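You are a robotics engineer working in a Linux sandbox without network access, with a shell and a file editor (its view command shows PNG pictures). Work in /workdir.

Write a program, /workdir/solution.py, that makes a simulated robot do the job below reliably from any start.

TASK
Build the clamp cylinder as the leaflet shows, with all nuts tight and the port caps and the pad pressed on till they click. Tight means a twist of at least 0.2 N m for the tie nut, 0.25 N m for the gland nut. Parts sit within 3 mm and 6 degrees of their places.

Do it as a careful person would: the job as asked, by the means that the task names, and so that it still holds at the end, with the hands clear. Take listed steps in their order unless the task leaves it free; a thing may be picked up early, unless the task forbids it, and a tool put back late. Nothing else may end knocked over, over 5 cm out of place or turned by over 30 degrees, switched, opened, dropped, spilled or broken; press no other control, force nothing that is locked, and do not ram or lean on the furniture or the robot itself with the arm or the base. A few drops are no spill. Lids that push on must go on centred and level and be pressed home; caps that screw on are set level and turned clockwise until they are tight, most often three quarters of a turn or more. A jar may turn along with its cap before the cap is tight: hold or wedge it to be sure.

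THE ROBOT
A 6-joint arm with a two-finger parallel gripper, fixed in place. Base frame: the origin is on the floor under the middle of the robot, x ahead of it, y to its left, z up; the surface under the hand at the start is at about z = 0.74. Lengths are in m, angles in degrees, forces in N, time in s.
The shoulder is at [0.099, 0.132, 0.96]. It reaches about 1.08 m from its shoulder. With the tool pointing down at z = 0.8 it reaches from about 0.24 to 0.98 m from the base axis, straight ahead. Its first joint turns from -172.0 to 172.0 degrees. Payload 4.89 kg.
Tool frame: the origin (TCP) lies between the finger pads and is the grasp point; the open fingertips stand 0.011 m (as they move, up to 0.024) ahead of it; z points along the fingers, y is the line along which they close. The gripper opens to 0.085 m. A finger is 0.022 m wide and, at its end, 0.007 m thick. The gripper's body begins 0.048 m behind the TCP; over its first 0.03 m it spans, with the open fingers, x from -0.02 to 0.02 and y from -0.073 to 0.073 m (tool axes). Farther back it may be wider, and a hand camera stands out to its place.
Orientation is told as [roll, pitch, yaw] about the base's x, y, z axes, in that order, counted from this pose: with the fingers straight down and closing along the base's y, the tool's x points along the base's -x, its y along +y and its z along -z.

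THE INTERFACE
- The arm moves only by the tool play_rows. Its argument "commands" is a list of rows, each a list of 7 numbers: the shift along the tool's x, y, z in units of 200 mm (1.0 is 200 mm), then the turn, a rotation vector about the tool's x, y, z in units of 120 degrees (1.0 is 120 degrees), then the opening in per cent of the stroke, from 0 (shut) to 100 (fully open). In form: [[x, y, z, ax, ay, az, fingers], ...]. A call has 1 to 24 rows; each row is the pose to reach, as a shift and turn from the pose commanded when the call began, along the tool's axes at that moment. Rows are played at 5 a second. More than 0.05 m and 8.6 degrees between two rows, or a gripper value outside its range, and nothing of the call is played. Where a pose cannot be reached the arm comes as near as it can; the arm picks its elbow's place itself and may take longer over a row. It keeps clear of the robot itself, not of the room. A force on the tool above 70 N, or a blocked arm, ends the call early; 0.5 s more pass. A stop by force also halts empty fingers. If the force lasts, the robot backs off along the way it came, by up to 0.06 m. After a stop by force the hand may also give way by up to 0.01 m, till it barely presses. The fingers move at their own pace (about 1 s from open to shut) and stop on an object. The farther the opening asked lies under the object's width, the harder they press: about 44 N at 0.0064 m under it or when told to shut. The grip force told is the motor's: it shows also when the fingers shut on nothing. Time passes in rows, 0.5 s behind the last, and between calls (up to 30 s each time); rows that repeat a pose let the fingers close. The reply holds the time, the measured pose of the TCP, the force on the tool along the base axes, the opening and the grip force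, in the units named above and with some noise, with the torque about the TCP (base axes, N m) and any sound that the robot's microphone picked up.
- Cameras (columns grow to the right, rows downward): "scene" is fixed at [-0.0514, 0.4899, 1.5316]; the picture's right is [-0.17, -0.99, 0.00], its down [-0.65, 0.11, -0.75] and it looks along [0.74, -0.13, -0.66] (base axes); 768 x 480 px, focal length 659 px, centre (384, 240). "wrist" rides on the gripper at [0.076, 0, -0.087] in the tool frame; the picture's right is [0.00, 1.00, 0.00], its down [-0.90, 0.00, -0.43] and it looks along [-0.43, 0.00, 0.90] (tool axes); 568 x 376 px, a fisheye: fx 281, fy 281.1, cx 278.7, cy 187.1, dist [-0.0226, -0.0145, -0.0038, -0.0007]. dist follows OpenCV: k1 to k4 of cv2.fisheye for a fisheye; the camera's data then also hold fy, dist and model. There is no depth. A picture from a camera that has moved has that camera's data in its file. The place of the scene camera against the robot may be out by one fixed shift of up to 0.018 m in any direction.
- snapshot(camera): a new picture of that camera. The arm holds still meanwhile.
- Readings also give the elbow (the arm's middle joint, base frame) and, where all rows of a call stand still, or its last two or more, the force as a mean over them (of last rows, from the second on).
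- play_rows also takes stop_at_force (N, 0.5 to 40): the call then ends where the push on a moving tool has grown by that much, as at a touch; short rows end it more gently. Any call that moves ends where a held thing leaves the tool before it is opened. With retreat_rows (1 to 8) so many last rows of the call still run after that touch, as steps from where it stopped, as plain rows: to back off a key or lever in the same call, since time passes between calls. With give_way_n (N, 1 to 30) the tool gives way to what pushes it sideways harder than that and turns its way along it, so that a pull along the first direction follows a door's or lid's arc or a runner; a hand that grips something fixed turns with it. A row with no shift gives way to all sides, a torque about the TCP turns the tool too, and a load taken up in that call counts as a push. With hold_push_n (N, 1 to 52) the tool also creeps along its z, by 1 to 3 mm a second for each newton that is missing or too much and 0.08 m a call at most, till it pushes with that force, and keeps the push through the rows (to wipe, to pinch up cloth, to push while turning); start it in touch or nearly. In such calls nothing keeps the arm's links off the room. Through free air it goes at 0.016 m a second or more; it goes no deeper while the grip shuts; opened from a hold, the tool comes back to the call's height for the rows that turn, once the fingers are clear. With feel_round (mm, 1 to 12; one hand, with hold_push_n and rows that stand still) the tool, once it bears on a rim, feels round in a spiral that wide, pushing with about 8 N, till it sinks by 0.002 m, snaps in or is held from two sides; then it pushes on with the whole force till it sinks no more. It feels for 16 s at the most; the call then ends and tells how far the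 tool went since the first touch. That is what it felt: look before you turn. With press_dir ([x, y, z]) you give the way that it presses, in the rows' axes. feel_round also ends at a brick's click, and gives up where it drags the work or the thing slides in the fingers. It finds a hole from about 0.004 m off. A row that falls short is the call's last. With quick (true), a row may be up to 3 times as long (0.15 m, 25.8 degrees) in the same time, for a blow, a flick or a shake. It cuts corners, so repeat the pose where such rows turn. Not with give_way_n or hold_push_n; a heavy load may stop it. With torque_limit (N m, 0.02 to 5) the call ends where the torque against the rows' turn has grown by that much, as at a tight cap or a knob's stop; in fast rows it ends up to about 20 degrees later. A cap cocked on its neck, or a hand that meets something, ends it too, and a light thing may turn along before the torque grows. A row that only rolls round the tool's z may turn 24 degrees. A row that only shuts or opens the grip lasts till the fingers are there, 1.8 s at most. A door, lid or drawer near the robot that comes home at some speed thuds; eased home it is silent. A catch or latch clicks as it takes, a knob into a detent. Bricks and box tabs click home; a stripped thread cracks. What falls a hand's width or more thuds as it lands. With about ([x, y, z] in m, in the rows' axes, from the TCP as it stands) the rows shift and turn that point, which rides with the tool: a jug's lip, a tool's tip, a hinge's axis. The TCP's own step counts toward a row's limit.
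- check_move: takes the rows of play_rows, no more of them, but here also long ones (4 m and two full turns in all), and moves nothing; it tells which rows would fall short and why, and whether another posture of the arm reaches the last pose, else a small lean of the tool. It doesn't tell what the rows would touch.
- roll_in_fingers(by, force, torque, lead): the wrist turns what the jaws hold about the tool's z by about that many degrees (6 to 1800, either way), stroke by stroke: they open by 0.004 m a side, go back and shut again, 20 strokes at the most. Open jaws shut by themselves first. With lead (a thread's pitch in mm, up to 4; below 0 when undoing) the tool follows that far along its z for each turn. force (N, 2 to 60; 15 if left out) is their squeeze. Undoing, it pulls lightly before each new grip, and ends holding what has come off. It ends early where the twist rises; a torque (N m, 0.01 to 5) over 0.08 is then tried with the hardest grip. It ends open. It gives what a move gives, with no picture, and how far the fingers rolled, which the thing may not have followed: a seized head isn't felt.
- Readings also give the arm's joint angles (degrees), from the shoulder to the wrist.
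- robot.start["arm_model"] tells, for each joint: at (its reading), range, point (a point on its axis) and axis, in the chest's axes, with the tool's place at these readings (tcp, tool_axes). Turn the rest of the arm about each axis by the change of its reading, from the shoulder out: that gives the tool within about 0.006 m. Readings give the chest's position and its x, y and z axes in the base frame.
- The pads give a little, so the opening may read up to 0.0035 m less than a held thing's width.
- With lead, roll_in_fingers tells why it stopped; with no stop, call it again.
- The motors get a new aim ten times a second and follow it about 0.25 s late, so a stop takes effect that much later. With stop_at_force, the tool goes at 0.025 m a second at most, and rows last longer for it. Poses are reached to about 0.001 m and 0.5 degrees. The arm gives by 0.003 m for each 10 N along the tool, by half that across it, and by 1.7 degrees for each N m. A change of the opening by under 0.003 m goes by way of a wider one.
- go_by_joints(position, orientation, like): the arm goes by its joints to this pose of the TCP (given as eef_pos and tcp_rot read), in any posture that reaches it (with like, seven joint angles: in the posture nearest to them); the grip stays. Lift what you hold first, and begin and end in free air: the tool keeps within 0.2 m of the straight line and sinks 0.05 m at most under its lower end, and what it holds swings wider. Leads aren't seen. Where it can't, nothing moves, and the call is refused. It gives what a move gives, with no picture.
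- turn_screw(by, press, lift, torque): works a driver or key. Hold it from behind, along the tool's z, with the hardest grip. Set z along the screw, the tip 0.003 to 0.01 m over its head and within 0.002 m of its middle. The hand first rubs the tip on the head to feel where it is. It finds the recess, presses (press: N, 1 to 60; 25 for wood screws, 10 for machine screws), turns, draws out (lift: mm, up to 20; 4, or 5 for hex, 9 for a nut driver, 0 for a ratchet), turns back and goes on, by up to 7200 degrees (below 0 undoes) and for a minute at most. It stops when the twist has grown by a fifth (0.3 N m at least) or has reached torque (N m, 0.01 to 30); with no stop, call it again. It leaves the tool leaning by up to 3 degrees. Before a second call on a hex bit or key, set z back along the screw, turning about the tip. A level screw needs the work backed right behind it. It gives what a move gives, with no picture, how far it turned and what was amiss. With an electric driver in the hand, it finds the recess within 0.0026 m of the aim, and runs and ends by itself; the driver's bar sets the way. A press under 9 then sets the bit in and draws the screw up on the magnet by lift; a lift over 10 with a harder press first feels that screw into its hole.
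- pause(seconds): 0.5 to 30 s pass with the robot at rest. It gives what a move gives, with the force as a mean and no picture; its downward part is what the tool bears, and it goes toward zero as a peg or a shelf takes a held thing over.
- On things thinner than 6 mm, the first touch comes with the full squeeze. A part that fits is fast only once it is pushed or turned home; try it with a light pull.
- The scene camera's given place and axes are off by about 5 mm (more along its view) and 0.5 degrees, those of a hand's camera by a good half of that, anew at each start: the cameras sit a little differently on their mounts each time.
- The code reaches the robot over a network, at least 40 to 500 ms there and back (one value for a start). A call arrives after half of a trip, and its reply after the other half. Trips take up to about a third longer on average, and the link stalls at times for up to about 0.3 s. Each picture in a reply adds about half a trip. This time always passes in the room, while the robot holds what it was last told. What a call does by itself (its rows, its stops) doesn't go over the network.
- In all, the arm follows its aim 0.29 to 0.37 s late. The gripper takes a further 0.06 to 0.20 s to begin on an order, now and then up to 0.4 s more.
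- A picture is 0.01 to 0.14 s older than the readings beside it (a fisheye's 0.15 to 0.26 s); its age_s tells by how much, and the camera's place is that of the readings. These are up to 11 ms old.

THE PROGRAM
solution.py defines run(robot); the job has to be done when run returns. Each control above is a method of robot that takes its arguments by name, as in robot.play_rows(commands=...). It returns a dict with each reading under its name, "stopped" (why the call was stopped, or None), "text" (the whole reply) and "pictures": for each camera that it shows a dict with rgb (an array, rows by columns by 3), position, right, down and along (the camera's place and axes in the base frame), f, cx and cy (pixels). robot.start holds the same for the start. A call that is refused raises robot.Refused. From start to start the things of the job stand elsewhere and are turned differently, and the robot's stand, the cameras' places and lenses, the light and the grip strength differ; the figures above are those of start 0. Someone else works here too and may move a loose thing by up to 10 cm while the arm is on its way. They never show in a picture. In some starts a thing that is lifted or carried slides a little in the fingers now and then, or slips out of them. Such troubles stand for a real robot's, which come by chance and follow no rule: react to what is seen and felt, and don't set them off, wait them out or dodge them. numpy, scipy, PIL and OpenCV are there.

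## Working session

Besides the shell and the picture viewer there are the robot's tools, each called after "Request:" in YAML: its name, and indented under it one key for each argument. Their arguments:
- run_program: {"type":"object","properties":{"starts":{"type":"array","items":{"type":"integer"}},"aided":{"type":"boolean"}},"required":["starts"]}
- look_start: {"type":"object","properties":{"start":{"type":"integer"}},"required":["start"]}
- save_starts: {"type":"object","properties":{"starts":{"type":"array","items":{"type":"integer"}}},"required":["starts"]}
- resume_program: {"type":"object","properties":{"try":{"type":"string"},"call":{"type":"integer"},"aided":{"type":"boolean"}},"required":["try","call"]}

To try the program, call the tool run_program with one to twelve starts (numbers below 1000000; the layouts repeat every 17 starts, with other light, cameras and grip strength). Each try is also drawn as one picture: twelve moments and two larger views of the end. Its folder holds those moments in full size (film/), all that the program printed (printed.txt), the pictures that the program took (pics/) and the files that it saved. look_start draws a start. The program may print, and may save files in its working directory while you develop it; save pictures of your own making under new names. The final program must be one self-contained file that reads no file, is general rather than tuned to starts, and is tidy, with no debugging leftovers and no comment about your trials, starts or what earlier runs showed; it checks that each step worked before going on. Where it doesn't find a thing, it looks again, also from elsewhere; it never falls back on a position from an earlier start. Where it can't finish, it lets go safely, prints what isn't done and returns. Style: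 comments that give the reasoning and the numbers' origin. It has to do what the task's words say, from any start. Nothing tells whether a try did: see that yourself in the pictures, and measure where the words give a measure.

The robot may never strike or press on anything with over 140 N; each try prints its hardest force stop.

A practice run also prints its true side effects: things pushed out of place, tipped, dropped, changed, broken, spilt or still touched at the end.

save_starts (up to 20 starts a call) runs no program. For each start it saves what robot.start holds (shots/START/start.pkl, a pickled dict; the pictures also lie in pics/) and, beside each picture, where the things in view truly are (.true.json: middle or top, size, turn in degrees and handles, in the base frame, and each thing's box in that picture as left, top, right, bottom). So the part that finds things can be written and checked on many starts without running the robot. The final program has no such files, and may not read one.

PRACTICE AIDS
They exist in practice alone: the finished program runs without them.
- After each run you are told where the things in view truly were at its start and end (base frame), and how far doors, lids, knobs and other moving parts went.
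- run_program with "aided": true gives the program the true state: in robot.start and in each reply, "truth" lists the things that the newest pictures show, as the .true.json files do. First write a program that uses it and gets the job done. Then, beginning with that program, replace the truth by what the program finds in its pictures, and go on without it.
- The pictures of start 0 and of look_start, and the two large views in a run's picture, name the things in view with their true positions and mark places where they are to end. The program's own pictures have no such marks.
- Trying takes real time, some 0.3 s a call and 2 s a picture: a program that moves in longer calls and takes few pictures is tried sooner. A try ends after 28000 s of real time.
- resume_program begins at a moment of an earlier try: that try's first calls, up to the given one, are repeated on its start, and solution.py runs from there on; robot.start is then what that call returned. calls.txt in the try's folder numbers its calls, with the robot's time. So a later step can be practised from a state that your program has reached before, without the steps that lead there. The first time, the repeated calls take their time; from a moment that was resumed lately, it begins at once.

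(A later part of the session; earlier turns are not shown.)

```bash
cd /workdir; python3 - <<'E'
import pickle, json, numpy as np
for i in range(17):
    s=pickle.load(open(f'shots/{i}/start.pkl','rb'))
    T={}
    for c in ('scene','wrist'):
        for t in json.load(open(f'shots/{i}/pics/000_{c}.true.json'))['things']:
            T[(t['name'],tuple(t['centre']))]=t
    m=s['arm_model']; p0=np.array(m['point'][0])
    far=sorted([(round(float(np.hypot(t['centre'][0]-p0[0],t['centre'][1]-p0[1])),3),t['name']) for t in T.values()])
    print(i,m['point'][0],m['at'],far[0],far[-3:])
    w=s['pictures']['wrist']; print('     ',w['f'],w['fy'],w['cx'],w['cy'],w['dist'],w['rgb'].shape, np.round(w['position']-s['eef_pos'],4), w['along'], w['right'])
print([t for t in json.load(open('shots/1/pics/000_scene.true.json'))['things'] if 'tray' in t['name']])
E
```

```text
0 [0.06, 0.0, 0.0] [-16.32, 7.98, 0.0, 97.67, 105.67, 89.99, -16.33] (0.558, 'stop ring') [(0.885, 'gland nut'), (0.888, 'tie nut'), (0.904, 'clamp pad')]
      281.0 281.1 278.7 187.1 [-0.0226 -0.0145 -0.0038 -0.0007] (376, 568, 3) [-0.0759  0.0002  0.0867] [ 0.431   0.0017 -0.9023] [-0.0011  1.      0.0014]
1 [0.06, 0.0, 0.0] [-86.94, 4.64, 0.0, 89.03, 93.67, 90.0, -86.94] (0.452, 'gland nut') [(0.835, 'gland bush'), (0.84, 'cylinder barrel'), (0.888, 'tie nut')]
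      281.0 281.1 278.7 187.1 [-0.0226 -0.0145 -0.0038 -0.0007] (376, 568, 3) [-0.0762  0.0008  0.0864] [ 4.313e-01 -1.000e-04 -9.022e-01] [-5.e-04  1.e+00 -4.e-04]
2 [0.06, 0.0, 0.0] [62.71, -8.28, 0.0, 102.42, 94.15, 90.0, 62.71] (0.52, 'tie nut') [(0.839, 'tie nut'), (0.861, 'port cap'), (0.911, 'stop ring')]
      281.0 281.1 278.7 187.1 [-0.0226 -0.0145 -0.0038 -0.0007] (376, 568, 3) [-0.0769  0.0002  0.0866] [ 4.309e-01 -1.000e-04 -9.024e-01] [5.e-04 1.e+00 1.e-04]
3 [0.06, 0.0, 0.0] [35.86, -6.21, 0.0, 105.93, 99.73, 90.01, 35.84] (0.418, 'piston rod') [(0.762, 'scrap tray'), (0.795, 'tie nut'), (0.807, 'gland nut')]
      281.0 281.1 278.7 187.1 [-0.0226 -0.0145 -0.0038 -0.0007] (376, 568, 3) [-0.0759 -0.0003  0.0864] [ 4.295e-01  2.000e-04 -9.030e-01] [6.e-04 1.e+00 6.e-04]
4 [0.06, 0.0, 0.0] [48.43, -11.09, 0.0, 107.21, 96.13, 90.0, 48.42] (0.536, 'piston rod') [(0.892, 'wiper'), (0.991, 'tie nut'), (0.992, 'gland nut')]
      281.0 281.1 278.7 187.1 [-0.0226 -0.0145 -0.0038 -0.0007] (376, 568, 3) [-0.077   0.0004  0.0863] [ 0.4307  0.0012 -0.9025] [-9.e-04  1.e+00  1.e-03]
5 [0.06, 0.0, 0.0] [58.67, 1.68, 0.0, 102.41, 104.09, 90.0, 58.68] (0.515, 'cylinder head') [(0.871, 'clamp pad'), (0.882, 'wiper'), (1.025, 'gland bush')]
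      281.0 281.1 278.7 187.1 [-0.0226 -0.0145 -0.0038 -0.0007] (376, 568, 3) [-0.0756 -0.0001  0.0864] [ 4.304e-01 -3.000e-04 -9.026e-01] [1.4e-03 1.0e+00 3.0e-04]
6 [0.06, 0.0, 0.0] [58.99, -5.35, 0.0, 99.2, 93.85, 90.0, 59.0] (0.515, 'cylinder head') [(0.848, 'piston rod'), (0.852, 'clamp pad'), (0.852, 'stop ring')]
      281.0 281.1 278.7 187.1 [-0.0226 -0.0145 -0.0038 -0.0007] (376, 568, 3) [-0.0757  0.0003  0.0862] [ 4.312e-01 -7.000e-04 -9.023e-01] [ 5.e-04  1.e+00 -6.e-04]
7 [0.06, 0.0, 0.0] [8.0, 0.51, 0.0, 101.86, 102.37, 90.0, 8.02] (0.509, 'piston rod') [(0.865, 'stop ring'), (0.865, 'tie nut'), (0.964, 'port cap')]
      281.0 281.1 278.7 187.1 [-0.0226 -0.0145 -0.0038 -0.0007] (376, 568, 3) [-0.0755  0.0004  0.0865] [ 4.297e-01 -8.000e-04 -9.030e-01] [ 1.3e-03  1.0e+00 -2.0e-04]
8 [0.06, 0.0, 0.0] [83.71, 1.37, 0.0, 100.1, 101.49, 90.02, 83.71] (0.559, 'tie nut') [(0.864, 'gland bush'), (0.929, 'tie nut'), (0.97, 'tie nut')]
      281.0 281.1 278.7 187.1 [-0.0226 -0.0145 -0.0038 -0.0007] (376, 568, 3) [-0.0768  0.0005  0.0864] [ 4.308e-01 -3.000e-04 -9.024e-01] [-0.e+00  1.e+00 -3.e-04]
9 [0.06, 0.0, 0.0] [17.12, -9.99, 0.0, 112.23, 102.24, 90.0, 17.12] (0.559, 'piston rod') [(0.898, 'port cap'), (0.965, 'wiper'), (1.015, 'gland bush')]
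      281.0 281.1 278.7 187.1 [-0.0226 -0.0145 -0.0038 -0.0007] (376, 568, 3) [-0.0758 -0.0001  0.0865] [ 4.307e-01  3.000e-04 -9.025e-01] [-2.e-04  1.e+00  2.e-04]
10 [0.06, 0.0, 0.0] [8.58, -1.97, 0.0, 106.43, 104.46, 90.0, 8.58] (0.504, 'clamp pad') [(0.853, 'gland nut'), (0.874, 'piston rod'), (1.002, 'port cap')]
      281.0 281.1 278.7 187.1 [-0.0226 -0.0145 -0.0038 -0.0007] (376, 568, 3) [-0.0767  0.0007  0.0864] [ 4.308e-01 -9.000e-04 -9.024e-01] [ 7.e-04  1.e+00 -7.e-04]
11 [0.06, 0.0, 0.0] [19.84, 10.2, 0.0, 93.33, 103.6, 90.03, 19.78] (0.519, 'tie nut') [(0.792, 'stop ring'), (0.806, 'piston rod'), (0.83, 'port cap')]
      281.0 281.1 278.7 187.1 [-0.0226 -0.0145 -0.0038 -0.0007] (376, 568, 3) [-0.0759  0.      0.0867] [ 4.312e-01  5.000e-04 -9.023e-01] [-0.0012  1.     -0.    ]
12 [0.06, 0.0, 0.0] [48.26, -0.81, 0.0, 92.32, 91.51, 90.02, 48.24] (0.443, 'cylinder barrel') [(0.869, 'tie nut'), (0.933, 'gland bush'), (0.986, 'clamp pad')]
      281.0 281.1 278.7 187.1 [-0.0226 -0.0145 -0.0038 -0.0007] (376, 568, 3) [-0.0765 -0.0005  0.0864] [ 4.308e-01  7.000e-04 -9.024e-01] [-1.5e-03  1.0e+00  1.0e-04]
13 [0.06, 0.0, 0.0] [85.49, -1.73, 0.0, 100.37, 98.67, 90.02, 85.49] (0.365, 'cylinder barrel') [(0.784, 'wiper'), (0.905, 'port cap'), (0.916, 'gland bush')]
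      281.0 281.1 278.7 187.1 [-0.0226 -0.0145 -0.0038 -0.0007] (376, 568, 3) [-0.076   0.      0.0865] [ 4.306e-01 -2.000e-04 -9.025e-01] [1.8e-03 1.0e+00 7.0e-04]
14 [0.06, 0.0, 0.0] [35.04, 12.44, 0.0, 85.84, 98.28, 89.99, 35.05] (0.512, 'cylinder head') [(0.894, 'stop ring'), (0.913, 'clamp pad'), (0.987, 'port cap')]
      281.0 281.1 278.7 187.1 [-0.0226 -0.0145 -0.0038 -0.0007] (376, 568, 3) [-0.0756 -0.0004  0.0865] [ 4.287e-01 -9.000e-04 -9.035e-01] [ 1.4e-03  1.0e+00 -3.0e-04]
15 [0.06, 0.0, 0.0] [-4.93, -0.93, 0.0, 96.95, 96.05, 90.03, -4.95] (0.436, 'cylinder barrel') [(0.814, 'tie nut'), (0.831, 'wiper'), (0.863, 'gland bush')]
      281.0 281.1 278.7 187.1 [-0.0226 -0.0145 -0.0038 -0.0007] (376, 568, 3) [-0.0759 -0.0005  0.0863] [ 4.296e-01  1.000e-04 -9.030e-01] [-1.2e-03  1.0e+00 -4.0e-04]
16 [0.06, 0.0, 0.0] [-72.76, 11.8, 0.0, 85.21, 97.01, 90.0, -72.76] (0.307, 'stop ring') [(0.727, 'port cap'), (0.78, 'tie nut'), (0.883, 'gland nut')]
      281.0 281.1 278.7 187.1 [-0.0226 -0.0145 -0.0038 -0.0007] (376, 568, 3) [-0.0765 -0.0006  0.0866] [ 4.310e-01 -3.000e-04 -9.024e-01] [-8.e-04  1.e+00 -7.e-04]
[{'name': 'scrap tray', 'centre': [0.438, -0.622, 0.754], 'size': [0.11, 0.085, 0.028], 'yaw': -135.0, 'tilt': 0, 'foot_top_z': [0.74, 0.768], 'box': [458, 304, 545, 372]}]
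```

```bash
cd /workdir; cat > dev/base.py <<'E'
import numpy as np, pickle, os, sys, time
from scipy.spatial.transform import Rotation as Rot
R0=np.diag([-1.,1.,-1.])
def rpy2R(r): return Rot.from_euler('xyz',r,degrees=True).as_matrix()@R0
def R2rpy(R): return Rot.from_matrix(R@R0).as_euler('xyz',degrees=True)
def down(yaw,lean=0.):
    # lean>0: the fingers point away from the camera's side
    return rpy2R([0,0,yaw])@Rot.from_euler('y',lean,degrees=True).as_matrix().T
class Arm:
    def __init__(s,robot):
        s.r=robot; s.last=robot.start; s.p=np.array(s.last['eef_pos']); s.R=rpy2R(s.last['tcp_rot']); s.g=min(100,s.last['finger_gap']/0.085*100); s.log=[]
    def meas(s): return np.array(s.last['eef_pos']),rpy2R(s.last['tcp_rot'])
    def rows(s,poses,**kw):
        rows=[]
        for p,R,g in poses:
            d=s.R.T@(p-s.p)/0.2; a=Rot.from_matrix(s.R.T@R).as_rotvec(degrees=True)/120
            rows.append([float(x) for x in (*d,*a,g)])
        s.last=s.r.play_rows(commands=rows,**kw)
        s.p,s.R,s.g=poses[-1]
        if s.last['stopped'] or kw: 
            s.p,s.R=s.meas()
        return s.last
    def move(s,p=None,R=None,g=None,step=0.045,hold=0,**kw):
        p=s.p if p is None else np.array(p,float); R=s.R if R is None else R; g=s.g if g is None else g
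        rv=Rot.from_matrix(s.R.T@R).as_rotvec()
        n=int(max(1,np.ceil(np.linalg.norm(p-s.p)/step),np.ceil(np.degrees(np.linalg.norm(rv))/8.3)))
        P=[(s.p+(p-s.p)*k/n,s.R@Rot.from_rotvec(rv*k/n).as_matrix(),g) for k in range(1,n+1)]
        P+=[P[-1]]*hold
        for i in range(0,len(P),24):
            r=s.rows(P[i:i+24],**kw)
            if r['stopped']: print('STOP',r['stopped']); break
        return r
    def snap(s,cam='wrist',tag=''):
        r=s.r.snapshot(camera=cam); s.log.append((tag,r)); return r
    def save(s): pickle.dump(s.log,open('log.pkl','wb'))
def brief(r): return {k:v for k,v in r.items() if k in('t','eef_pos','tcp_rot','force','ft_torque','finger_gap','gripper_force','stopped')}
E
python3 - <<'E'
import pickle, numpy as np
s=pickle.load(open('/workdir/shots/0/start.pkl','rb')); c=s['pictures']['scene']
def bp(u,v,z):
    d=c['along']+c['right']*(u-c['cx'])/c['f']+c['down']*(v-c['cy'])/c['f']; return c['position']+d*(z-c['position'][2])/d[2]
print(bp(210,317,.74),bp(364,191,.74),bp(133,272,.74),bp(381,264,.77))
for z in (.9,.95,.98,1.0): print(z,bp(106,153,z),bp(296,49,z))
E
cat > dev/e1.py <<'E'
def run(robot):
    print(os.getcwd(),os.listdir('.'),os.path.exists('/workdir/dev/base.py'), sys.version)
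    print([m for m in dir(robot) if not m.startswith('_')])
    a=Arm(robot)
    print(robot.start.get('truth'))
    r=a.move([0.70,0.32,1.0],down(40),hold=2); print(r.keys(), r['text'], list(r['pictures']))
    r=a.snap(); print(r.keys(),r['text'])
    r=a.move([0.745,0.33,0.92],down(40),hold=2); print(brief(r)); a.snap()
    r=a.move([0.745,0.33,0.92],down(-50),hold=2); print(brief(r)); a.snap()
    r=a.move([0.745,0.33,0.92],down(40),hold=2); print(brief(r))
    # leaflet
    n=np.array([np.cos(np.radians(47)),np.sin(np.radians(47)),0]); t=np.array([-n[1],n[0],0])
    mid=np.array([0.83,0.54,0.74])
    for k,z in ((-.1,.93),(0,.93),(.1,.93),(.1,.86),(0,.88),(-.1,.88)):
        r=a.move(mid-n*(0.02 if z>.9 else 0.04)+t*k+[0,0,z-.74],down(47,25),hold=2); print(brief(r)); a.snap()
    print(robot.check_move(commands=[[0,0,0.1,0,0,0,100],[-3,0,0,0,0,0,100]])['text'])
    a.save()
E
cat dev/base.py dev/e1.py > solution.py; python3 -c "
import sys; sys.path.insert(0,'dev')
from base import *
print(down(0,25))"
```

```text
[0.69416778 0.64506486 0.74      ] [0.98147811 0.3536213  0.74      ] [0.821428   0.77815524 0.74      ] [0.73827872 0.36011796 0.77      ]
0.9 [0.95174132 0.79770813 0.9       ] [1.29491155 0.45184565 0.9       ]
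0.95 [0.87232861 0.7733408  0.95      ] [1.1883321  0.45485819 0.95      ]
0.98 [0.82468099 0.7587204  0.98      ] [1.12438444 0.45666571 0.98      ]
1.0 [0.79291591 0.74897347 1.        ] [1.08175266 0.45787072 1.        ]
[[-0.90630779  0.          0.42261826]
 [ 0.          1.          0.        ]
 [-0.42261826  0.         -0.90630779]]
```

```bash
cd /workdir; sed -i 's/mid=np.array(\[0.83,0.54,0.74\])/mid=np.array([0.838,0.499,0.74])/; s/47/45/g; s/(.1,.86)/(.1,.88)/' dev/e1.py; cat dev/base.py dev/e1.py > solution.py
```

```text
(no output)
```

Request:
run_program:
  starts: [0]
  aided: true

```text
start 0: the program ran to its end; ended at 23 s after 20 calls; force stops 0; side effects: none; picture: runs/002_start0/film.png
truly, at the start (base frame, m): cylinder barrel middle [0.538, 0.715, 0.767], turned -56.0 degrees; piston rod middle [0.618, 0.312, 0.802], turned 96.0 degrees; stop ring middle [0.48, 0.367, 0.748], turned 134.0 degrees; cylinder head middle [0.678, 0.541, 0.757], turned -50.0 degrees; gland bush middle [0.758, 0.02, 0.752], turned -40.0 degrees; wiper middle [0.699, 0.222, 0.745], turned 161.0 degrees; tie nut middle [0.526, 0.487, 0.748], turned -128.0 degrees; tie nut middle [0.63, 0.458, 0.748], turned -46.0 degrees; tie nut middle [0.945, 0.074, 0.748], turned 120.0 degrees; tie nut middle [0.52, 0.408, 0.748], turned 148.0 degrees; port cap middle [0.479, 0.537, 0.747], turned 31.0 degrees; port cap middle [0.814, 0.447, 0.747], turned 78.0 degrees; gland nut middle [0.945, -0.022, 0.756], turned 70.0 degrees; clamp pad middle [0.887, 0.365, 0.748], turned -18.0 degrees
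truly, at the end (base frame, m): cylinder barrel middle [0.538, 0.715, 0.767], turned -56.0 degrees; piston rod middle [0.618, 0.312, 0.802], turned 96.0 degrees; stop ring middle [0.48, 0.367, 0.748], turned 134.0 degrees; cylinder head middle [0.678, 0.541, 0.757], turned -50.0 degrees; wiper middle [0.699, 0.222, 0.745], turned 161.0 degrees; tie nut middle [0.526, 0.487, 0.748], turned -128.0 degrees; tie nut middle [0.63, 0.458, 0.748], turned -46.0 degrees; tie nut middle [0.945, 0.074, 0.748], turned 120.0 degrees; tie nut middle [0.52, 0.408, 0.748], turned 148.0 degrees; port cap middle [0.479, 0.537, 0.747], turned 31.0 degrees; port cap middle [0.814, 0.447, 0.747], turned 78.0 degrees; clamp pad middle [0.887, 0.365, 0.748], turned -18.0 degrees; leaflet middle [0.908, 0.554, 0.873], turned -45.0 degrees; scrap tray middle [0.905, 0.226, 0.754], turned -45.0 degrees
eef_pos: [0.6989, 0.3198, 1.0002]
tcp_rot: [0.3, -0.1, 39.9]
force: [0.7, -0.2, -0.1]
mean force: [0.54, 0.57, 0.42]
ft_torque: [-0.02, -0.03, -0.01]
finger_gap: 0.0853
gripper_force: 0.1
joint angles: [15.7, 30.9, 0.0, 71.1, 102.1, 89.7, -24.2]
elbow: [0.2705, 0.0647, 1.3223]
joints allow a turn about the tool's z of: [200.0, -150.0]
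chest position: [0.0001, 0.0, 0.96]
chest axes: [[1.0, 0.0001, 0.0], [-0.0001, 1.0, 0.0], [0.0, 0.0, 1.0]] []
dict_keys(['stopped', 'text', 'taken', 'truth', 'pictures']) taken
{'stopped': None, 't': 4.6, 'eef_pos': [0.7444, 0.3291, 0.9204], 'tcp_rot': [0.0, -0.1, 39.8], 'force': [-0.3, -0.2, -0.8], 'ft_torque': [-0.03, 0.0, 0.01], 'finger_gap': 0.0853, 'gripper_force': 0.1}
{'stopped': None, 't': 8.0, 'eef_pos': [0.7449, 0.3297, 0.9203], 'tcp_rot': [-0.1, -0.1, -50.0], 'force': [0.0, 0.2, -0.2], 'ft_torque': [0.03, -0.03, -0.02], 'finger_gap': 0.0853, 'gripper_force': 0.1}
{'stopped': None, 't': 11.5, 'eef_pos': [0.7451, 0.3296, 0.9203], 'tcp_rot': [0.0, -0.1, 39.9], 'force': [-0.6, 0.2, -0.9], 'ft_torque': [-0.04, -0.04, 0.01], 'finger_gap': 0.0853, 'gripper_force': 0.1}
{'stopped': None, 't': 13.4, 'eef_pos': [0.8944, 0.4138, 0.9307], 'tcp_rot': [-0.3, -25.0, 45.0], 'force': [-0.2, -0.1, 0.5], 'ft_torque': [-0.01, 0.01, -0.01], 'finger_gap': 0.0853, 'gripper_force': 0.1}
{'stopped': None, 't': 15.3, 'eef_pos': [0.8241, 0.4846, 0.9315], 'tcp_rot': [-0.3, -25.0, 45.0], 'force': [0.1, -0.5, -0.2], 'ft_torque': [0.0, -0.03, 0.04], 'finger_gap': 0.0853, 'gripper_force': 0.1}
{'stopped': None, 't': 17.1, 'eef_pos': [0.7526, 0.5556, 0.9311], 'tcp_rot': [-0.3, -25.0, 45.0], 'force': [-0.3, 0.2, -0.2], 'ft_torque': [0.01, -0.01, 0.01], 'finger_gap': 0.0853, 'gripper_force': 0.1}
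{'stopped': None, 't': 18.7, 'eef_pos': [0.739, 0.5421, 0.8803], 'tcp_rot': [-0.3, -25.0, 45.0], 'force': [0.4, 0.5, -0.2], 'ft_torque': [-0.02, -0.03, 0.02], 'finger_gap': 0.0853, 'gripper_force': 0.1}
{'stopped': None, 't': 20.6, 'eef_pos': [0.8099, 0.4709, 0.8808], 'tcp_rot': [-0.1, -24.9, 45.0], 'force': [-0.3, 0.0, 0.1], 'ft_torque': [-0.02, 0.01, 0.01], 'finger_gap': 0.0853, 'gripper_force': 0.1}
{'stopped': None, 't': 22.4, 'eef_pos': [0.8805, 0.4003, 0.88], 'tcp_rot': [-0.1, -24.9, 45.0], 'force': [0.6, 0.1, -0.2], 'ft_torque': [-0.02, -0.02, 0.01], 'finger_gap': 0.0853, 'gripper_force': 0.1}
would fall short: row 2 (row 2: joint 3 at its end (1 is at the shoulder); short by 0.498 m and 0.0 degrees; no clear posture reaches the last pose from here)
```

```bash
cd /workdir; ls runs/002_start0 runs/002_start0/pics; head -c 900 runs/002_start0/printed.txt; cat runs/002_start0/calls.txt | head -8 | cut -c1-200; python3 - <<'E'
import pickle,cv2,numpy as np,glob
L=pickle.load(open(glob.glob('/workdir/runs/002_start0/**/log.pkl',recursive=True)[0],'rb'))
ims=[r['pictures']['wrist']['rgb'][:,:,::-1] for t,r in L]
up=lambda a,f:cv2.resize(a,None,fx=f,fy=f,interpolation=cv2.INTER_CUBIC)
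cv2.imwrite('/workdir/v/a.png',up(np.vstack([np.hstack([ims[0],ims[1]]),np.hstack([ims[2],ims[4][::-1,::-1]])]),1.4))
cv2.imwrite('/workdir/v/b.png',up(np.vstack([np.hstack([ims[5][::-1,::-1],ims[3][::-1,::-1]]),np.hstack([ims[6][::-1,::-1],ims[8][::-1,::-1]])]),1.7))
E
```

```text
runs/002_start0:
calls.txt
film
film.png
log.pkl
pics
printed.txt
solution.py

runs/002_start0/pics:
000_scene.json
000_scene.png
000_wrist.json
000_wrist.png
002_wrist.json
002_wrist.png
004_wrist.json
004_wrist.png
007_wrist.json
007_wrist.png
011_wrist.json
011_wrist.png
013_wrist.json
013_wrist.png
015_wrist.json
015_wrist.png
018_wrist.json
018_wrist.png
020_wrist.json
020_wrist.png
022_wrist.json
022_wrist.png
/workdir/runs/002_start0 ['.link', 'solution.py', 'printed.txt', 'pics'] True 3.13.15 (main, Aug  5 2026, 12:25:43) [GCC 15.3.0]
['Refused', 'start']
[{'name': 'cylinder barrel', 'centre': [0.538, 0.715, 0.767], 'size': [0.058, 0.058, 0.055], 'yaw': -56.0, 'tilt': 0, 'foot_top_z': [0.74, 0.795]}, {'name': 'piston rod', 'centre': [0.618, 0.312, 0.802], 'size': [0.049, 0.049, 0.125], 'yaw': 96.0, 'tilt': 0, 'foot_top_z': [0.74, 0.865]}, {'name': 'stop ring', 'centre': [0.48, 0.367, 0.748], 'size': [0.032, 0.032, 0.016], 'yaw': 134.0, 'tilt': 0, 'foot_top_z': [0.74, 0.756]}, {'name': 'cylinder head', 'centre': [0.678, 0.541, 0.757], 'size': [0.136, 0.102, 0.034], 'yaw': -50.0, 'tilt': 0, 'foot_top_z': [0.74, 0.774]}, {'name': 'gland bush', 'centre': [0.758, 0.02, 0.752], 'size': [0.033, 0.033, 0.024], 'yaw': -40.0, 'tilt': 0, 'foot_top_z': [0.74, 0.764]}, {'name': 'wiper', 'centre': [0.699,1 2.7 s play_rows
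2 2.8 s snapshot
3 4.6 s play_rows
4 4.7 s snapshot
5 8.0 s play_rows
6 8.1 s snapshot
7 11.5 s play_rows
8 13.4 s play_rows
```

View /workdir/v/a.png

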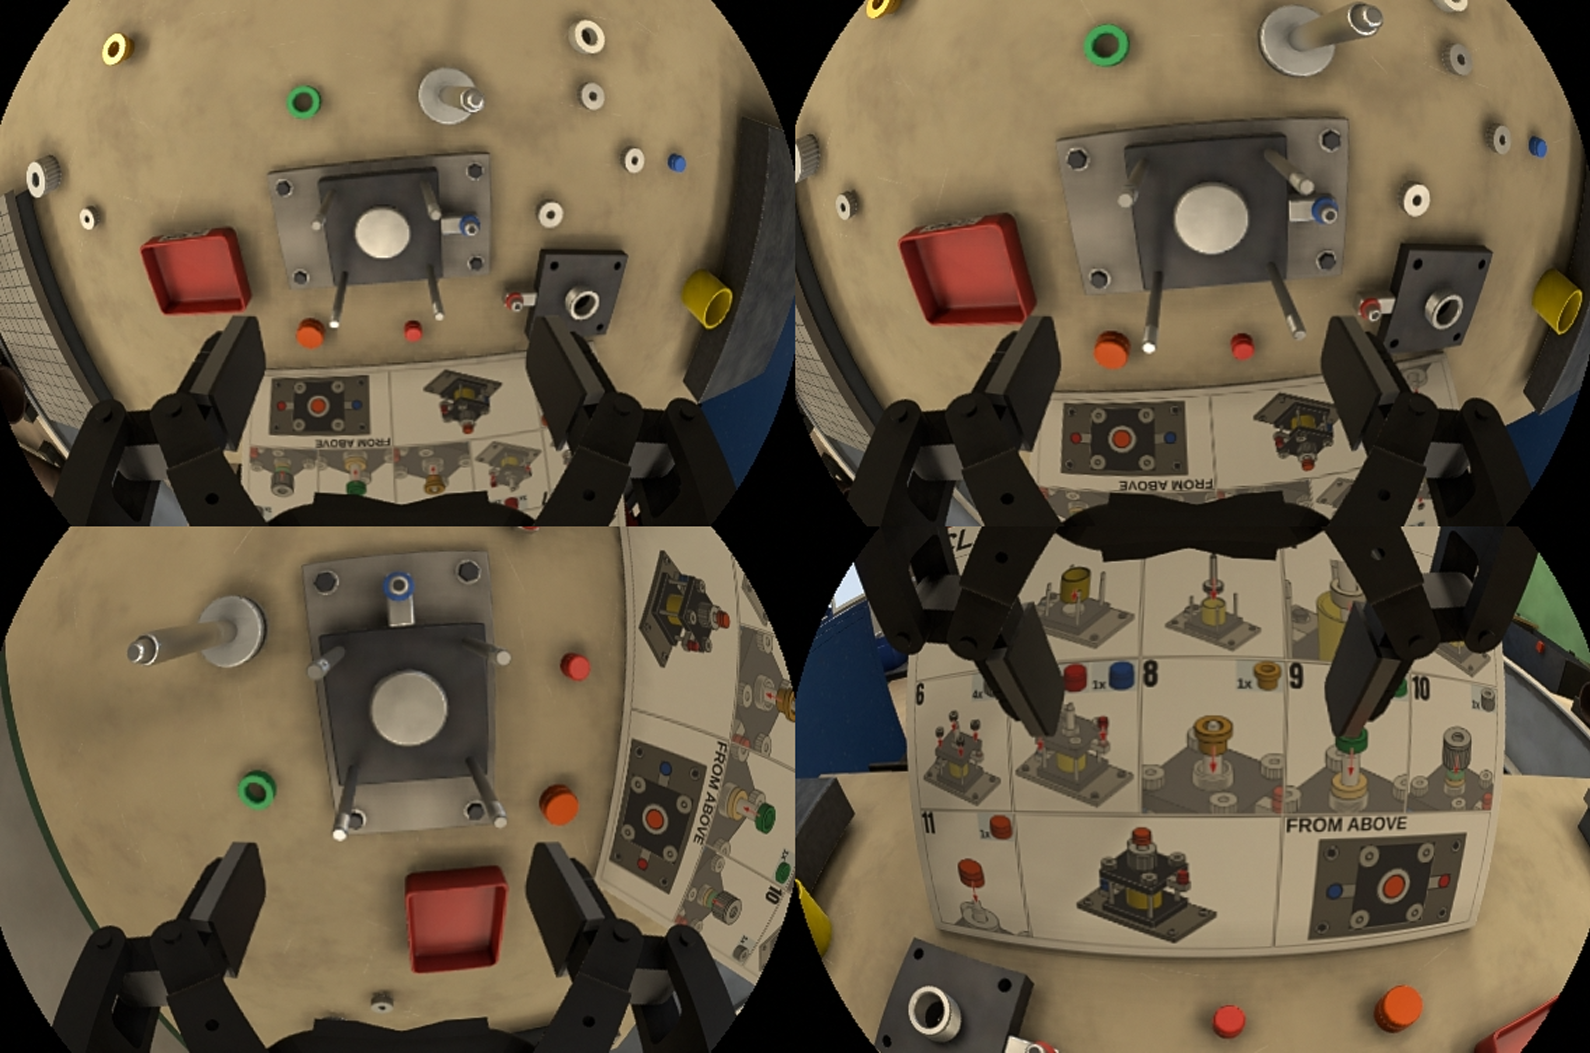

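View /workdir/v/b.png

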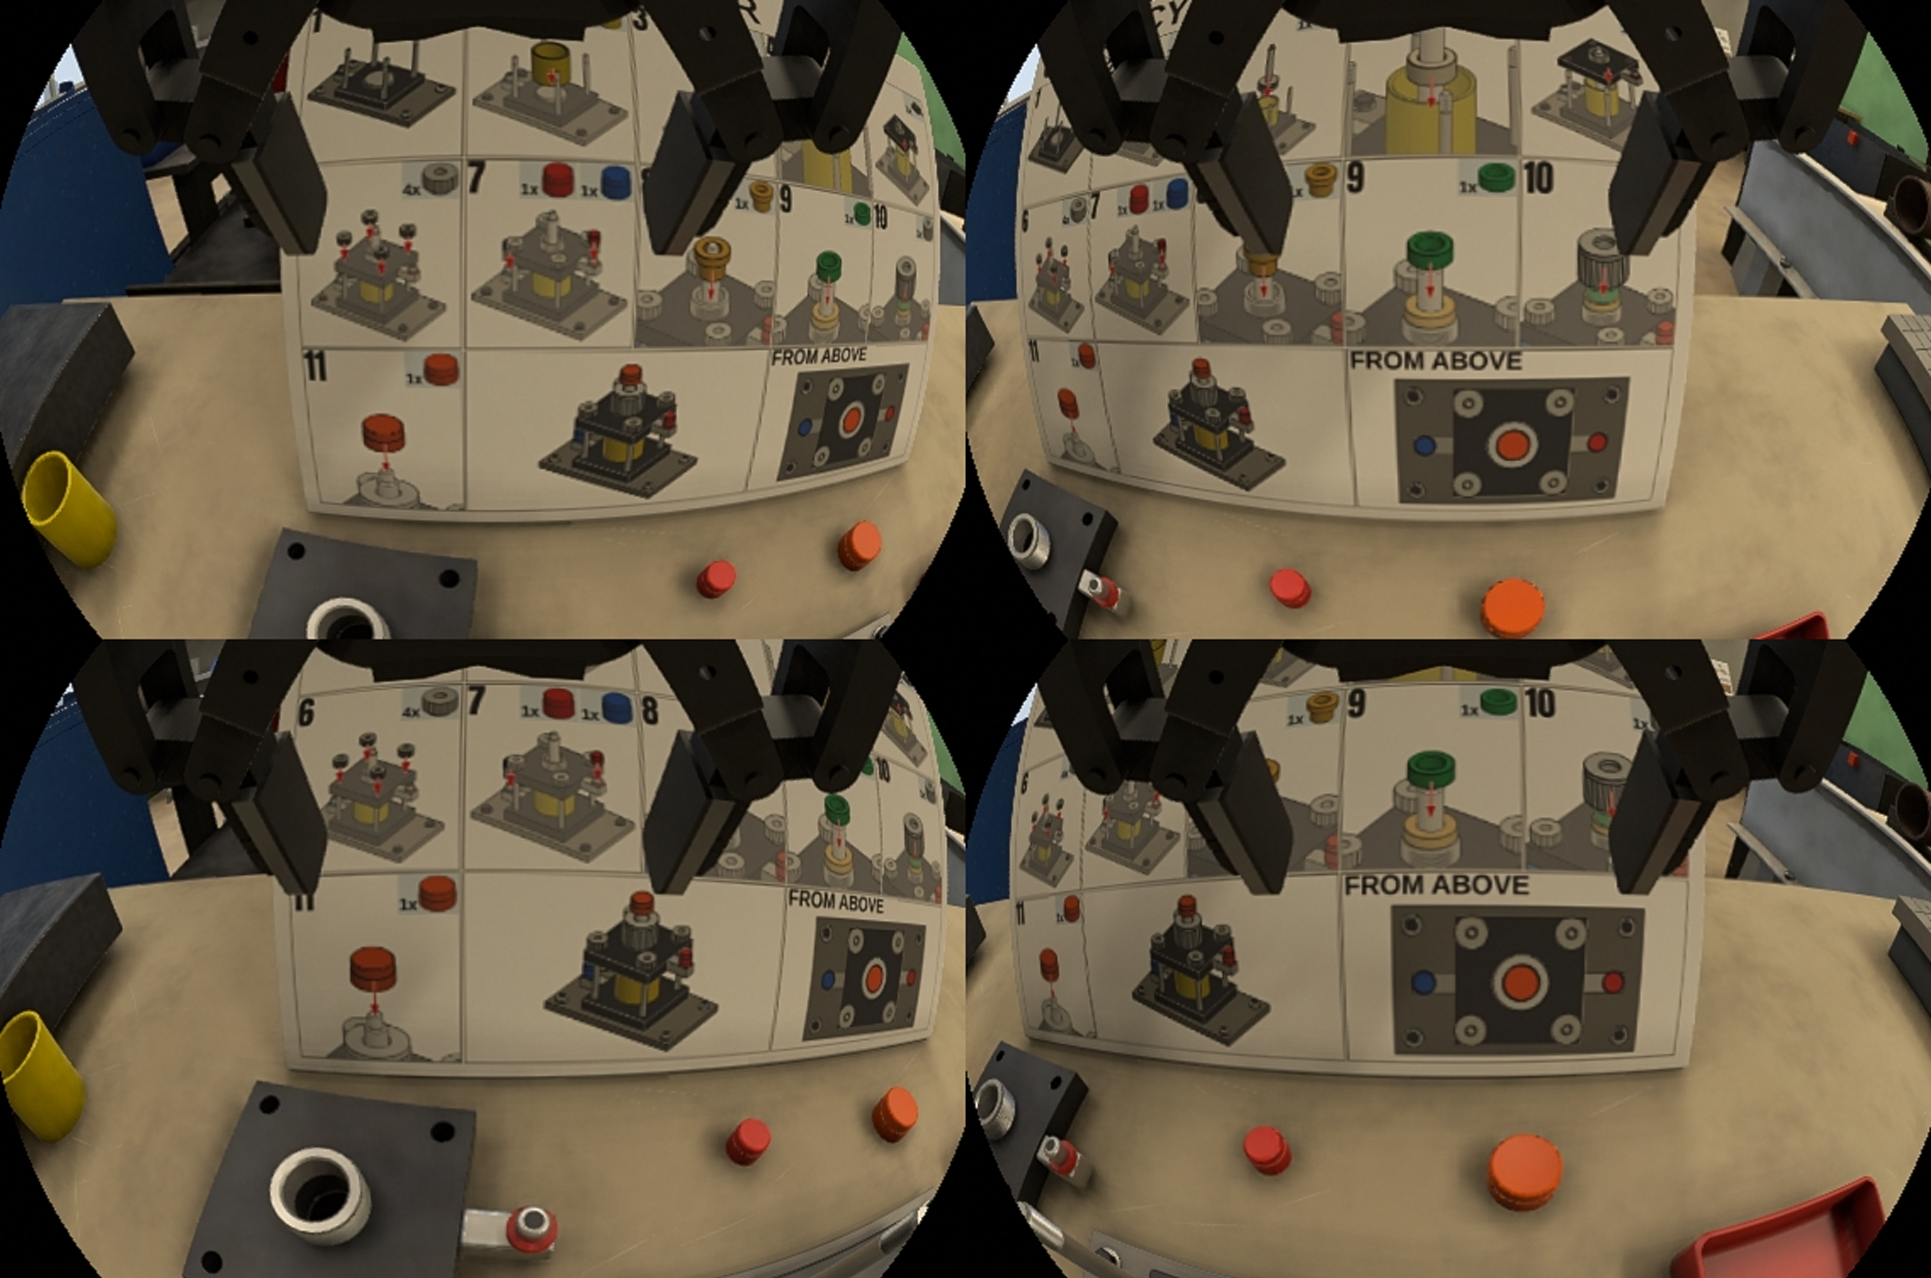

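```bash
cd /workdir; cat > solution.py <<'E'
import sys; sys.path.insert(0,'/workdir/dev')
from base import *
def run(robot):
    a=Arm(robot)
    F=np.array([0.738,0.360,0.78])
    def look(c,yaw,lean,dist,tag,off=0):
        R=down(yaw,lean)
        ax=np.array([-np.sin(np.radians(25.5+off)),0,np.cos(np.radians(25.5+off))])
        p=np.array(c)-R@(np.array([.076,0,-.087])+ax*dist)
        return p,R
    def go(p,R,tag):
        a.move(p,R,hold=3); r=a.snap(tag=tag); r['read']=brief(a.last); print(tag,np.round(p,4),np.round(R2rpy(R),1),a.last['eef_pos'],a.last['tcp_rot'])
    a.move([0.70,0.32,1.0],down(-90))
    for yaw,lean,d in ((-90,0,.24),(-45,0,.22),(0,0,.22),(45,0,.22),(90,0,.22),(135,0,.24),(175,0,.24),(135,-15,.22),(45,-20,.21),(0,-20,.3),(45,20,.27),(90,25,.28),(10,25,.28)):
        p,R=look(F,yaw,lean,d,'')
        p[2]=max(p[2],.905)
        go(p,R,'fix')
    T={}
    for t in robot.start['truth']: T.setdefault(t['name'],[]).append(t)
    for n,k,yaw in (('wiper',0,30),('gland bush',0,0),('gland nut',0,0),('piston rod',0,20),('stop ring',0,30),('tie nut',3,60),('port cap',0,45),('cylinder barrel',0,30),('cylinder head',0,45),('clamp pad',0,-10)):
        t=T[n][k]; c=t['centre']; top=t['foot_top_z'][1]
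        for lean,dy in ((-15,0),(0,-30),(30,0)):
            d=.135+(top-.74)*1.1
            p,R=look(c,yaw+dy,lean,d,'',off=0)
            zmin=top+.025 if lean<30 else top+.025
            if n=='clamp pad' and lean==30: continue
            if n in('clamp pad','cylinder head'): zmin=.81
            p[2]=max(p[2],zmin)
            if lean==-15:
                a.move([*a.p[:2],.93]); a.move([*p[:2],.93],R)
            go(p,R,n)
    a.move([*a.p[:2],.93])
    a.save()
E
```

```text
(no output)
```

Request:
run_program:
  starts: [0]
  aided: true

```text
start 0: the program ran to its end; ended at 146 s after 106 calls; force stops 0; side effects: none; picture: runs/003_start0/film.png
truly, at the start (base frame, m): cylinder barrel middle [0.538, 0.715, 0.767], turned -56.0 degrees; piston rod middle [0.618, 0.312, 0.802], turned 96.0 degrees; stop ring middle [0.48, 0.367, 0.748], turned 134.0 degrees; cylinder head middle [0.678, 0.541, 0.757], turned -50.0 degrees; gland bush middle [0.758, 0.02, 0.752], turned -40.0 degrees; wiper middle [0.699, 0.222, 0.745], turned 161.0 degrees; tie nut middle [0.526, 0.487, 0.748], turned -128.0 degrees; tie nut middle [0.63, 0.458, 0.748], turned -46.0 degrees; tie nut middle [0.945, 0.074, 0.748], turned 120.0 degrees; tie nut middle [0.52, 0.408, 0.748], turned 148.0 degrees; port cap middle [0.479, 0.537, 0.747], turned 31.0 degrees; port cap middle [0.814, 0.447, 0.747], turned 78.0 degrees; gland nut middle [0.945, -0.022, 0.756], turned 70.0 degrees; clamp pad middle [0.887, 0.365, 0.748], turned -18.0 degrees
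truly, at the end (base frame, m): cylinder barrel middle [0.538, 0.715, 0.767], turned -56.0 degrees; piston rod middle [0.618, 0.312, 0.802], turned 96.0 degrees; stop ring middle [0.479, 0.369, 0.748], turned 131.0 degrees; cylinder head middle [0.678, 0.541, 0.757], turned -50.0 degrees; gland bush middle [0.758, 0.02, 0.752], turned -40.0 degrees; wiper middle [0.699, 0.222, 0.745], turned 161.0 degrees; tie nut middle [0.526, 0.487, 0.748], turned -128.0 degrees; tie nut middle [0.63, 0.458, 0.748], turned -46.0 degrees; tie nut middle [0.945, 0.074, 0.748], turned 120.0 degrees; tie nut middle [0.52, 0.408, 0.748], turned 148.0 degrees; port cap middle [0.479, 0.537, 0.747], turned 31.0 degrees; port cap middle [0.814, 0.447, 0.747], turned 78.0 degrees; clamp pad middle [0.887, 0.365, 0.748], turned -18.0 degrees; leaflet middle [0.908, 0.554, 0.873], turned -45.0 degrees; scrap tray middle [0.905, 0.226, 0.754], turned -45.0 degrees
and bush [0.7795 0.02   0.807 ] [ 0. 15.  0.] [0.7792, 0.0197, 0.8071] [0.1, 15.1, 0.0]
gland bush [0.7636 0.0167 0.8107] [  0.   0. -30.] [0.7642, 0.0162, 0.811] [0.2, 0.1, -29.9]
gland bush [0.7343 0.02   0.8061] [  0. -30.   0.] [0.7346, 0.0203, 0.8067] [-0.2, -30.1, 0.2]
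gland nut [ 0.9649 -0.022   0.8196] [ 0. 15.  0.] [0.9402, -0.0153, 0.8211] [0.0, 7.0, 0.1]
gland nut [ 0.9474 -0.0234  0.8226] [  0.   0. -30.] [0.9211, -0.016, 0.8221] [3.9, -6.9, -30.3]
gland nut [ 0.9141 -0.022   0.8151] [  0. -30.   0.] [0.8892, -0.0151, 0.8095] [0.0, -38.0, -0.1]
piston rod [0.6192 0.3124 0.9662] [ 0. 15. 20.] [0.5753, 0.32, 0.9189] [-2.8, 7.5, 19.7]
piston rod [0.5773 0.3192 0.961 ] [  0.   0. -10.] [0.535, 0.3262, 0.9074] [1.5, -7.9, -10.1]
piston rod [0.5097 0.2726 0.919 ] [  0. -30.  20.] [0.4743, 0.279, 0.8566] [-3.6, -37.2, 22.1]
stop ring [0.5    0.3785 0.7943] [-0. 15. 30.] [0.4776, 0.3889, 0.7504] [-1.1, 7.2, 30.8]
stop ring [0.4903 0.367  0.7987] [0. 0. 0.] [0.4767, 0.3759, 0.7482] [0.2, -8.3, 0.8]
stop ring [0.4658 0.3588 0.7971] [  0. -30.  30.] [0.4554, 0.3698, 0.7485] [-3.7, -38.4, 31.3]
STOP stopped in row 3: the held thing left the tool; the commanded pose is now the measured one
tie nut [0.5316 0.4282 0.7933] [-0. 15. 60.] [0.5325, 0.4275, 0.7897] [0.1, 15.0, 59.9]
tie nut [0.5293 0.4134 0.7977] [ 0.  0. 30.] [0.531, 0.4135, 0.7946] [0.1, 0.1, 30.0]
tie nut [0.5122 0.3945 0.7965] [  0. -30.  60.] [0.5135, 0.394, 0.7937] [0.2, -30.0, 59.9]
port cap [0.4955 0.5535 0.7923] [ 0. 15. 45.] [0.4958, 0.5524, 0.7895] [0.3, 15.0, 45.0]
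port cap [0.4894 0.5398 0.7967] [ 0.  0. 15.] [0.4905, 0.5401, 0.7945] [0.1, 0.3, 14.9]
port cap [0.468  0.526  0.7955] [ -0. -30.  45.] [0.4694, 0.5254, 0.7936] [0.3, -29.8, 44.7]
cylinder barrel [0.5512 0.7226 0.8555] [-0. 15. 30.] [0.5512, 0.7071, 0.8527] [0.8, 11.0, 31.6]
cylinder barrel [0.5298 0.715  0.8565] [0. 0. 0.] [0.529, 0.6992, 0.8522] [2.7, -3.4, 1.2]
cylinder barrel [0.4931 0.6891 0.8404] [  0. -30.  30.] [0.4929, 0.6739, 0.833] [0.9, -34.2, 30.6]
cylinder head [0.6918 0.5548 0.8228] [ 0. 15. 45.] [0.6954, 0.5441, 0.8217] [-0.6, 10.6, 46.0]
cylinder head [0.6797 0.5415 0.8256] [ 0.  0. 15.] [0.6833, 0.53, 0.8222] [1.6, -3.7, 16.3]
cylinder head [0.6548 0.5178 0.8173] [ -0. -30.  45.] [0.6597, 0.5068, 0.8117] [-0.6, -34.2, 46.5]
clamp pad [0.9095 0.361  0.81  ] [ -0.  15. -10.] [0.8882, 0.3859, 0.8118] [5.8, 4.4, 0.4]
clamp pad [0.8945 0.3587 0.81  ] [  0.   0. -40.] [0.8747, 0.381, 0.8093] [10.4, -6.1, -31.0]
```

```bash
cd /workdir; head -16 runs/003_start0/printed.txt; python3 - <<'E'
import pickle,cv2,numpy as np,glob,sys
sys.path.insert(0,'dev')
from base import *
L=pickle.load(open('runs/003_start0/log.pkl','rb'))
for t,r in L[:16]:
    c=r['pictures']['wrist']; R=rpy2R(r['read']['tcp_rot']); C=np.array([c['right'],c['down'],c['along']])
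    print(np.round(R.T@(c['position']-r['read']['eef_pos']),4), np.round(C[0]@R,4), np.round(C[2]@R,4), c['age_s'])
ims=[r['pictures']['wrist']['rgb'][:,:,::-1] for t,r in L]
up=lambda a,f:cv2.resize(a,None,fx=f,fy=f,interpolation=cv2.INTER_CUBIC)
cr=lambda a:a[30:330,130:430][::-1,::-1]
cv2.imwrite('v/a.png',up(np.vstack([np.hstack([cr(ims[i]) for i in (3,10)]),np.hstack([cr(ims[i]) for i in (11,6)])]),2.5))
cr=lambda a:a[97:277,189:369][::-1,::-1]
ids=[13,15,16,18,19,21,28,30,31,33,34,36,37,39,40]
cv2.imwrite('v/b.png',up(np.vstack([np.hstack([cr(ims[i]) for i in ids[k:k+5]]) for k in (0,5,10)]),2))
E
```

```text
fix [0.738  0.3873 0.9096] [  0.   0. -90.] [0.7377, 0.3865, 0.9098] [-0.1, 0.1, -90.2]
fix [0.7248 0.3732 0.905 ] [  0.   0. -45.] [0.7245, 0.3728, 0.9047] [-0.1, 0.1, -44.8]
fix [0.7193 0.36   0.905 ] [0. 0. 0.] [0.7191, 0.3596, 0.9054] [0.0, 0.1, 0.2]
fix [0.7248 0.3468 0.905 ] [ 0.  0. 45.] [0.7247, 0.347, 0.905] [0.1, 0.1, 45.0]
fix [0.738  0.3413 0.905 ] [ 0.  0. 90.] [0.7381, 0.3414, 0.9052] [0.2, 0.1, 89.9]
fix [0.7573 0.3407 0.9096] [  0.   0. 135.] [0.757, 0.3405, 0.9097] [-0.1, -0.3, 134.9]
fix [0.7652 0.3576 0.9096] [  0.   0. 175.] [0.7654, 0.3578, 0.9099] [-0.1, 0.0, 174.8]
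fix [0.7304 0.3676 0.905 ] [  0.  15. 135.] [0.7301, 0.3679, 0.9053] [0.2, 14.9, 135.0]
fix [0.7532 0.3752 0.905 ] [ 0. 20. 45.] [0.7532, 0.3749, 0.9046] [0.1, 20.0, 45.0]
fix [0.7509 0.36   0.9709] [ 0. 20.  0.] [0.7513, 0.3603, 0.9711] [0.2, 19.8, 0.1]
fix [0.6734 0.2954 0.9135] [ -0. -20.  45.] [0.6741, 0.2954, 0.9137] [-0.1, -19.8, 45.0]
fix [0.738  0.2496 0.9114] [  0. -25.  90.] [0.7377, 0.2496, 0.9113] [0.0, -24.9, 90.2]
fix [0.6293 0.3408 0.9114] [ -0. -25.  10.] [0.6292, 0.3404, 0.9124] [0.3, -25.1, 9.9]
wiper [0.7199 0.234  0.7859] [-0. 15. 30.] [0.7201, 0.2342, 0.7857] [0.1, 15.1, 29.9]
wiper [0.7117 0.222  0.7908] [0. 0. 0.] [0.7116, 0.2222, 0.7911] [0.1, 0.3, 0.0]
wiper [0.6887 0.216  0.791 ] [  0. -30.  30.] [0.6887, 0.216, 0.7914] [0.0, -30.0, 30.0]
[ 0.0763  0.0005 -0.0867] [5.0e-04 1.0e+00 1.1e-03] [-4.291e-01 -6.000e-04  9.033e-01] 0.169
[ 0.0759  0.0005 -0.0867] [ 3.e-04  1.e+00 -1.e-03] [-0.4287  0.001   0.9035] 0.185
[ 0.0758 -0.     -0.0861] [ 6.0e-04  1.0e+00 -1.6e-03] [-0.4303  0.0017  0.9027] 0.177
[ 0.0763 -0.0005 -0.0864] [-1.0e-04  1.0e+00 -1.6e-03] [-0.4314  0.0014  0.9022] 0.192
[ 0.0763 -0.0006 -0.0865] [-0.e+00  1.e+00 -4.e-04] [-4.321e-01  3.000e-04  9.019e-01] 0.174
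[ 0.0766 -0.0007 -0.0865] [8.e-04 1.e+00 2.e-04] [-4.310e-01  2.000e-04  9.023e-01] 0.19
[ 0.0768  0.0001 -0.0868] [0.0012 1.     0.0015] [-4.296e-01 -8.000e-04  9.030e-01] 0.195
[ 0.0767 -0.0005 -0.0865] [-2.0e-04  1.0e+00  1.5e-03] [-0.4305 -0.0014  0.9026] 0.177
[ 0.0757 -0.0003 -0.0871] [ 1.e-04  1.e+00 -2.e-04] [-4.306e-01  3.000e-04  9.024e-01] 0.173
[ 0.076   0.0001 -0.0865] [ 1.2e-03  1.0e+00 -5.0e-04] [-4.304e-01  9.000e-04  9.026e-01] 0.178
[ 0.0759 -0.0005 -0.0865] [ 9.0e-04  1.0e+00 -1.2e-03] [-0.4301  0.0016  0.9028] 0.173
[ 0.0763 -0.0008 -0.0866] [-2.e-04  1.e+00 -7.e-04] [-4.309e-01  6.000e-04  9.024e-01] 0.179
[ 0.076   0.0001 -0.0864] [-5.0000e-04  1.0001e+00 -8.0000e-04] [-4.301e-01  5.000e-04  9.028e-01] 0.181
[ 0.0759 -0.0003 -0.0863] [ 1.1e-03  1.0e+00 -9.0e-04] [-0.4315  0.0013  0.9021] 0.175
[ 0.0758 -0.     -0.0865] [ 8.0e-04  1.0e+00 -1.2e-03] [-0.4307  0.0014  0.9025] 0.17
[ 0.076   0.0002 -0.0863] [-5.e-04  1.e+00 -9.e-04] [-4.308e-01  5.000e-04  9.025e-01] 0.183
```

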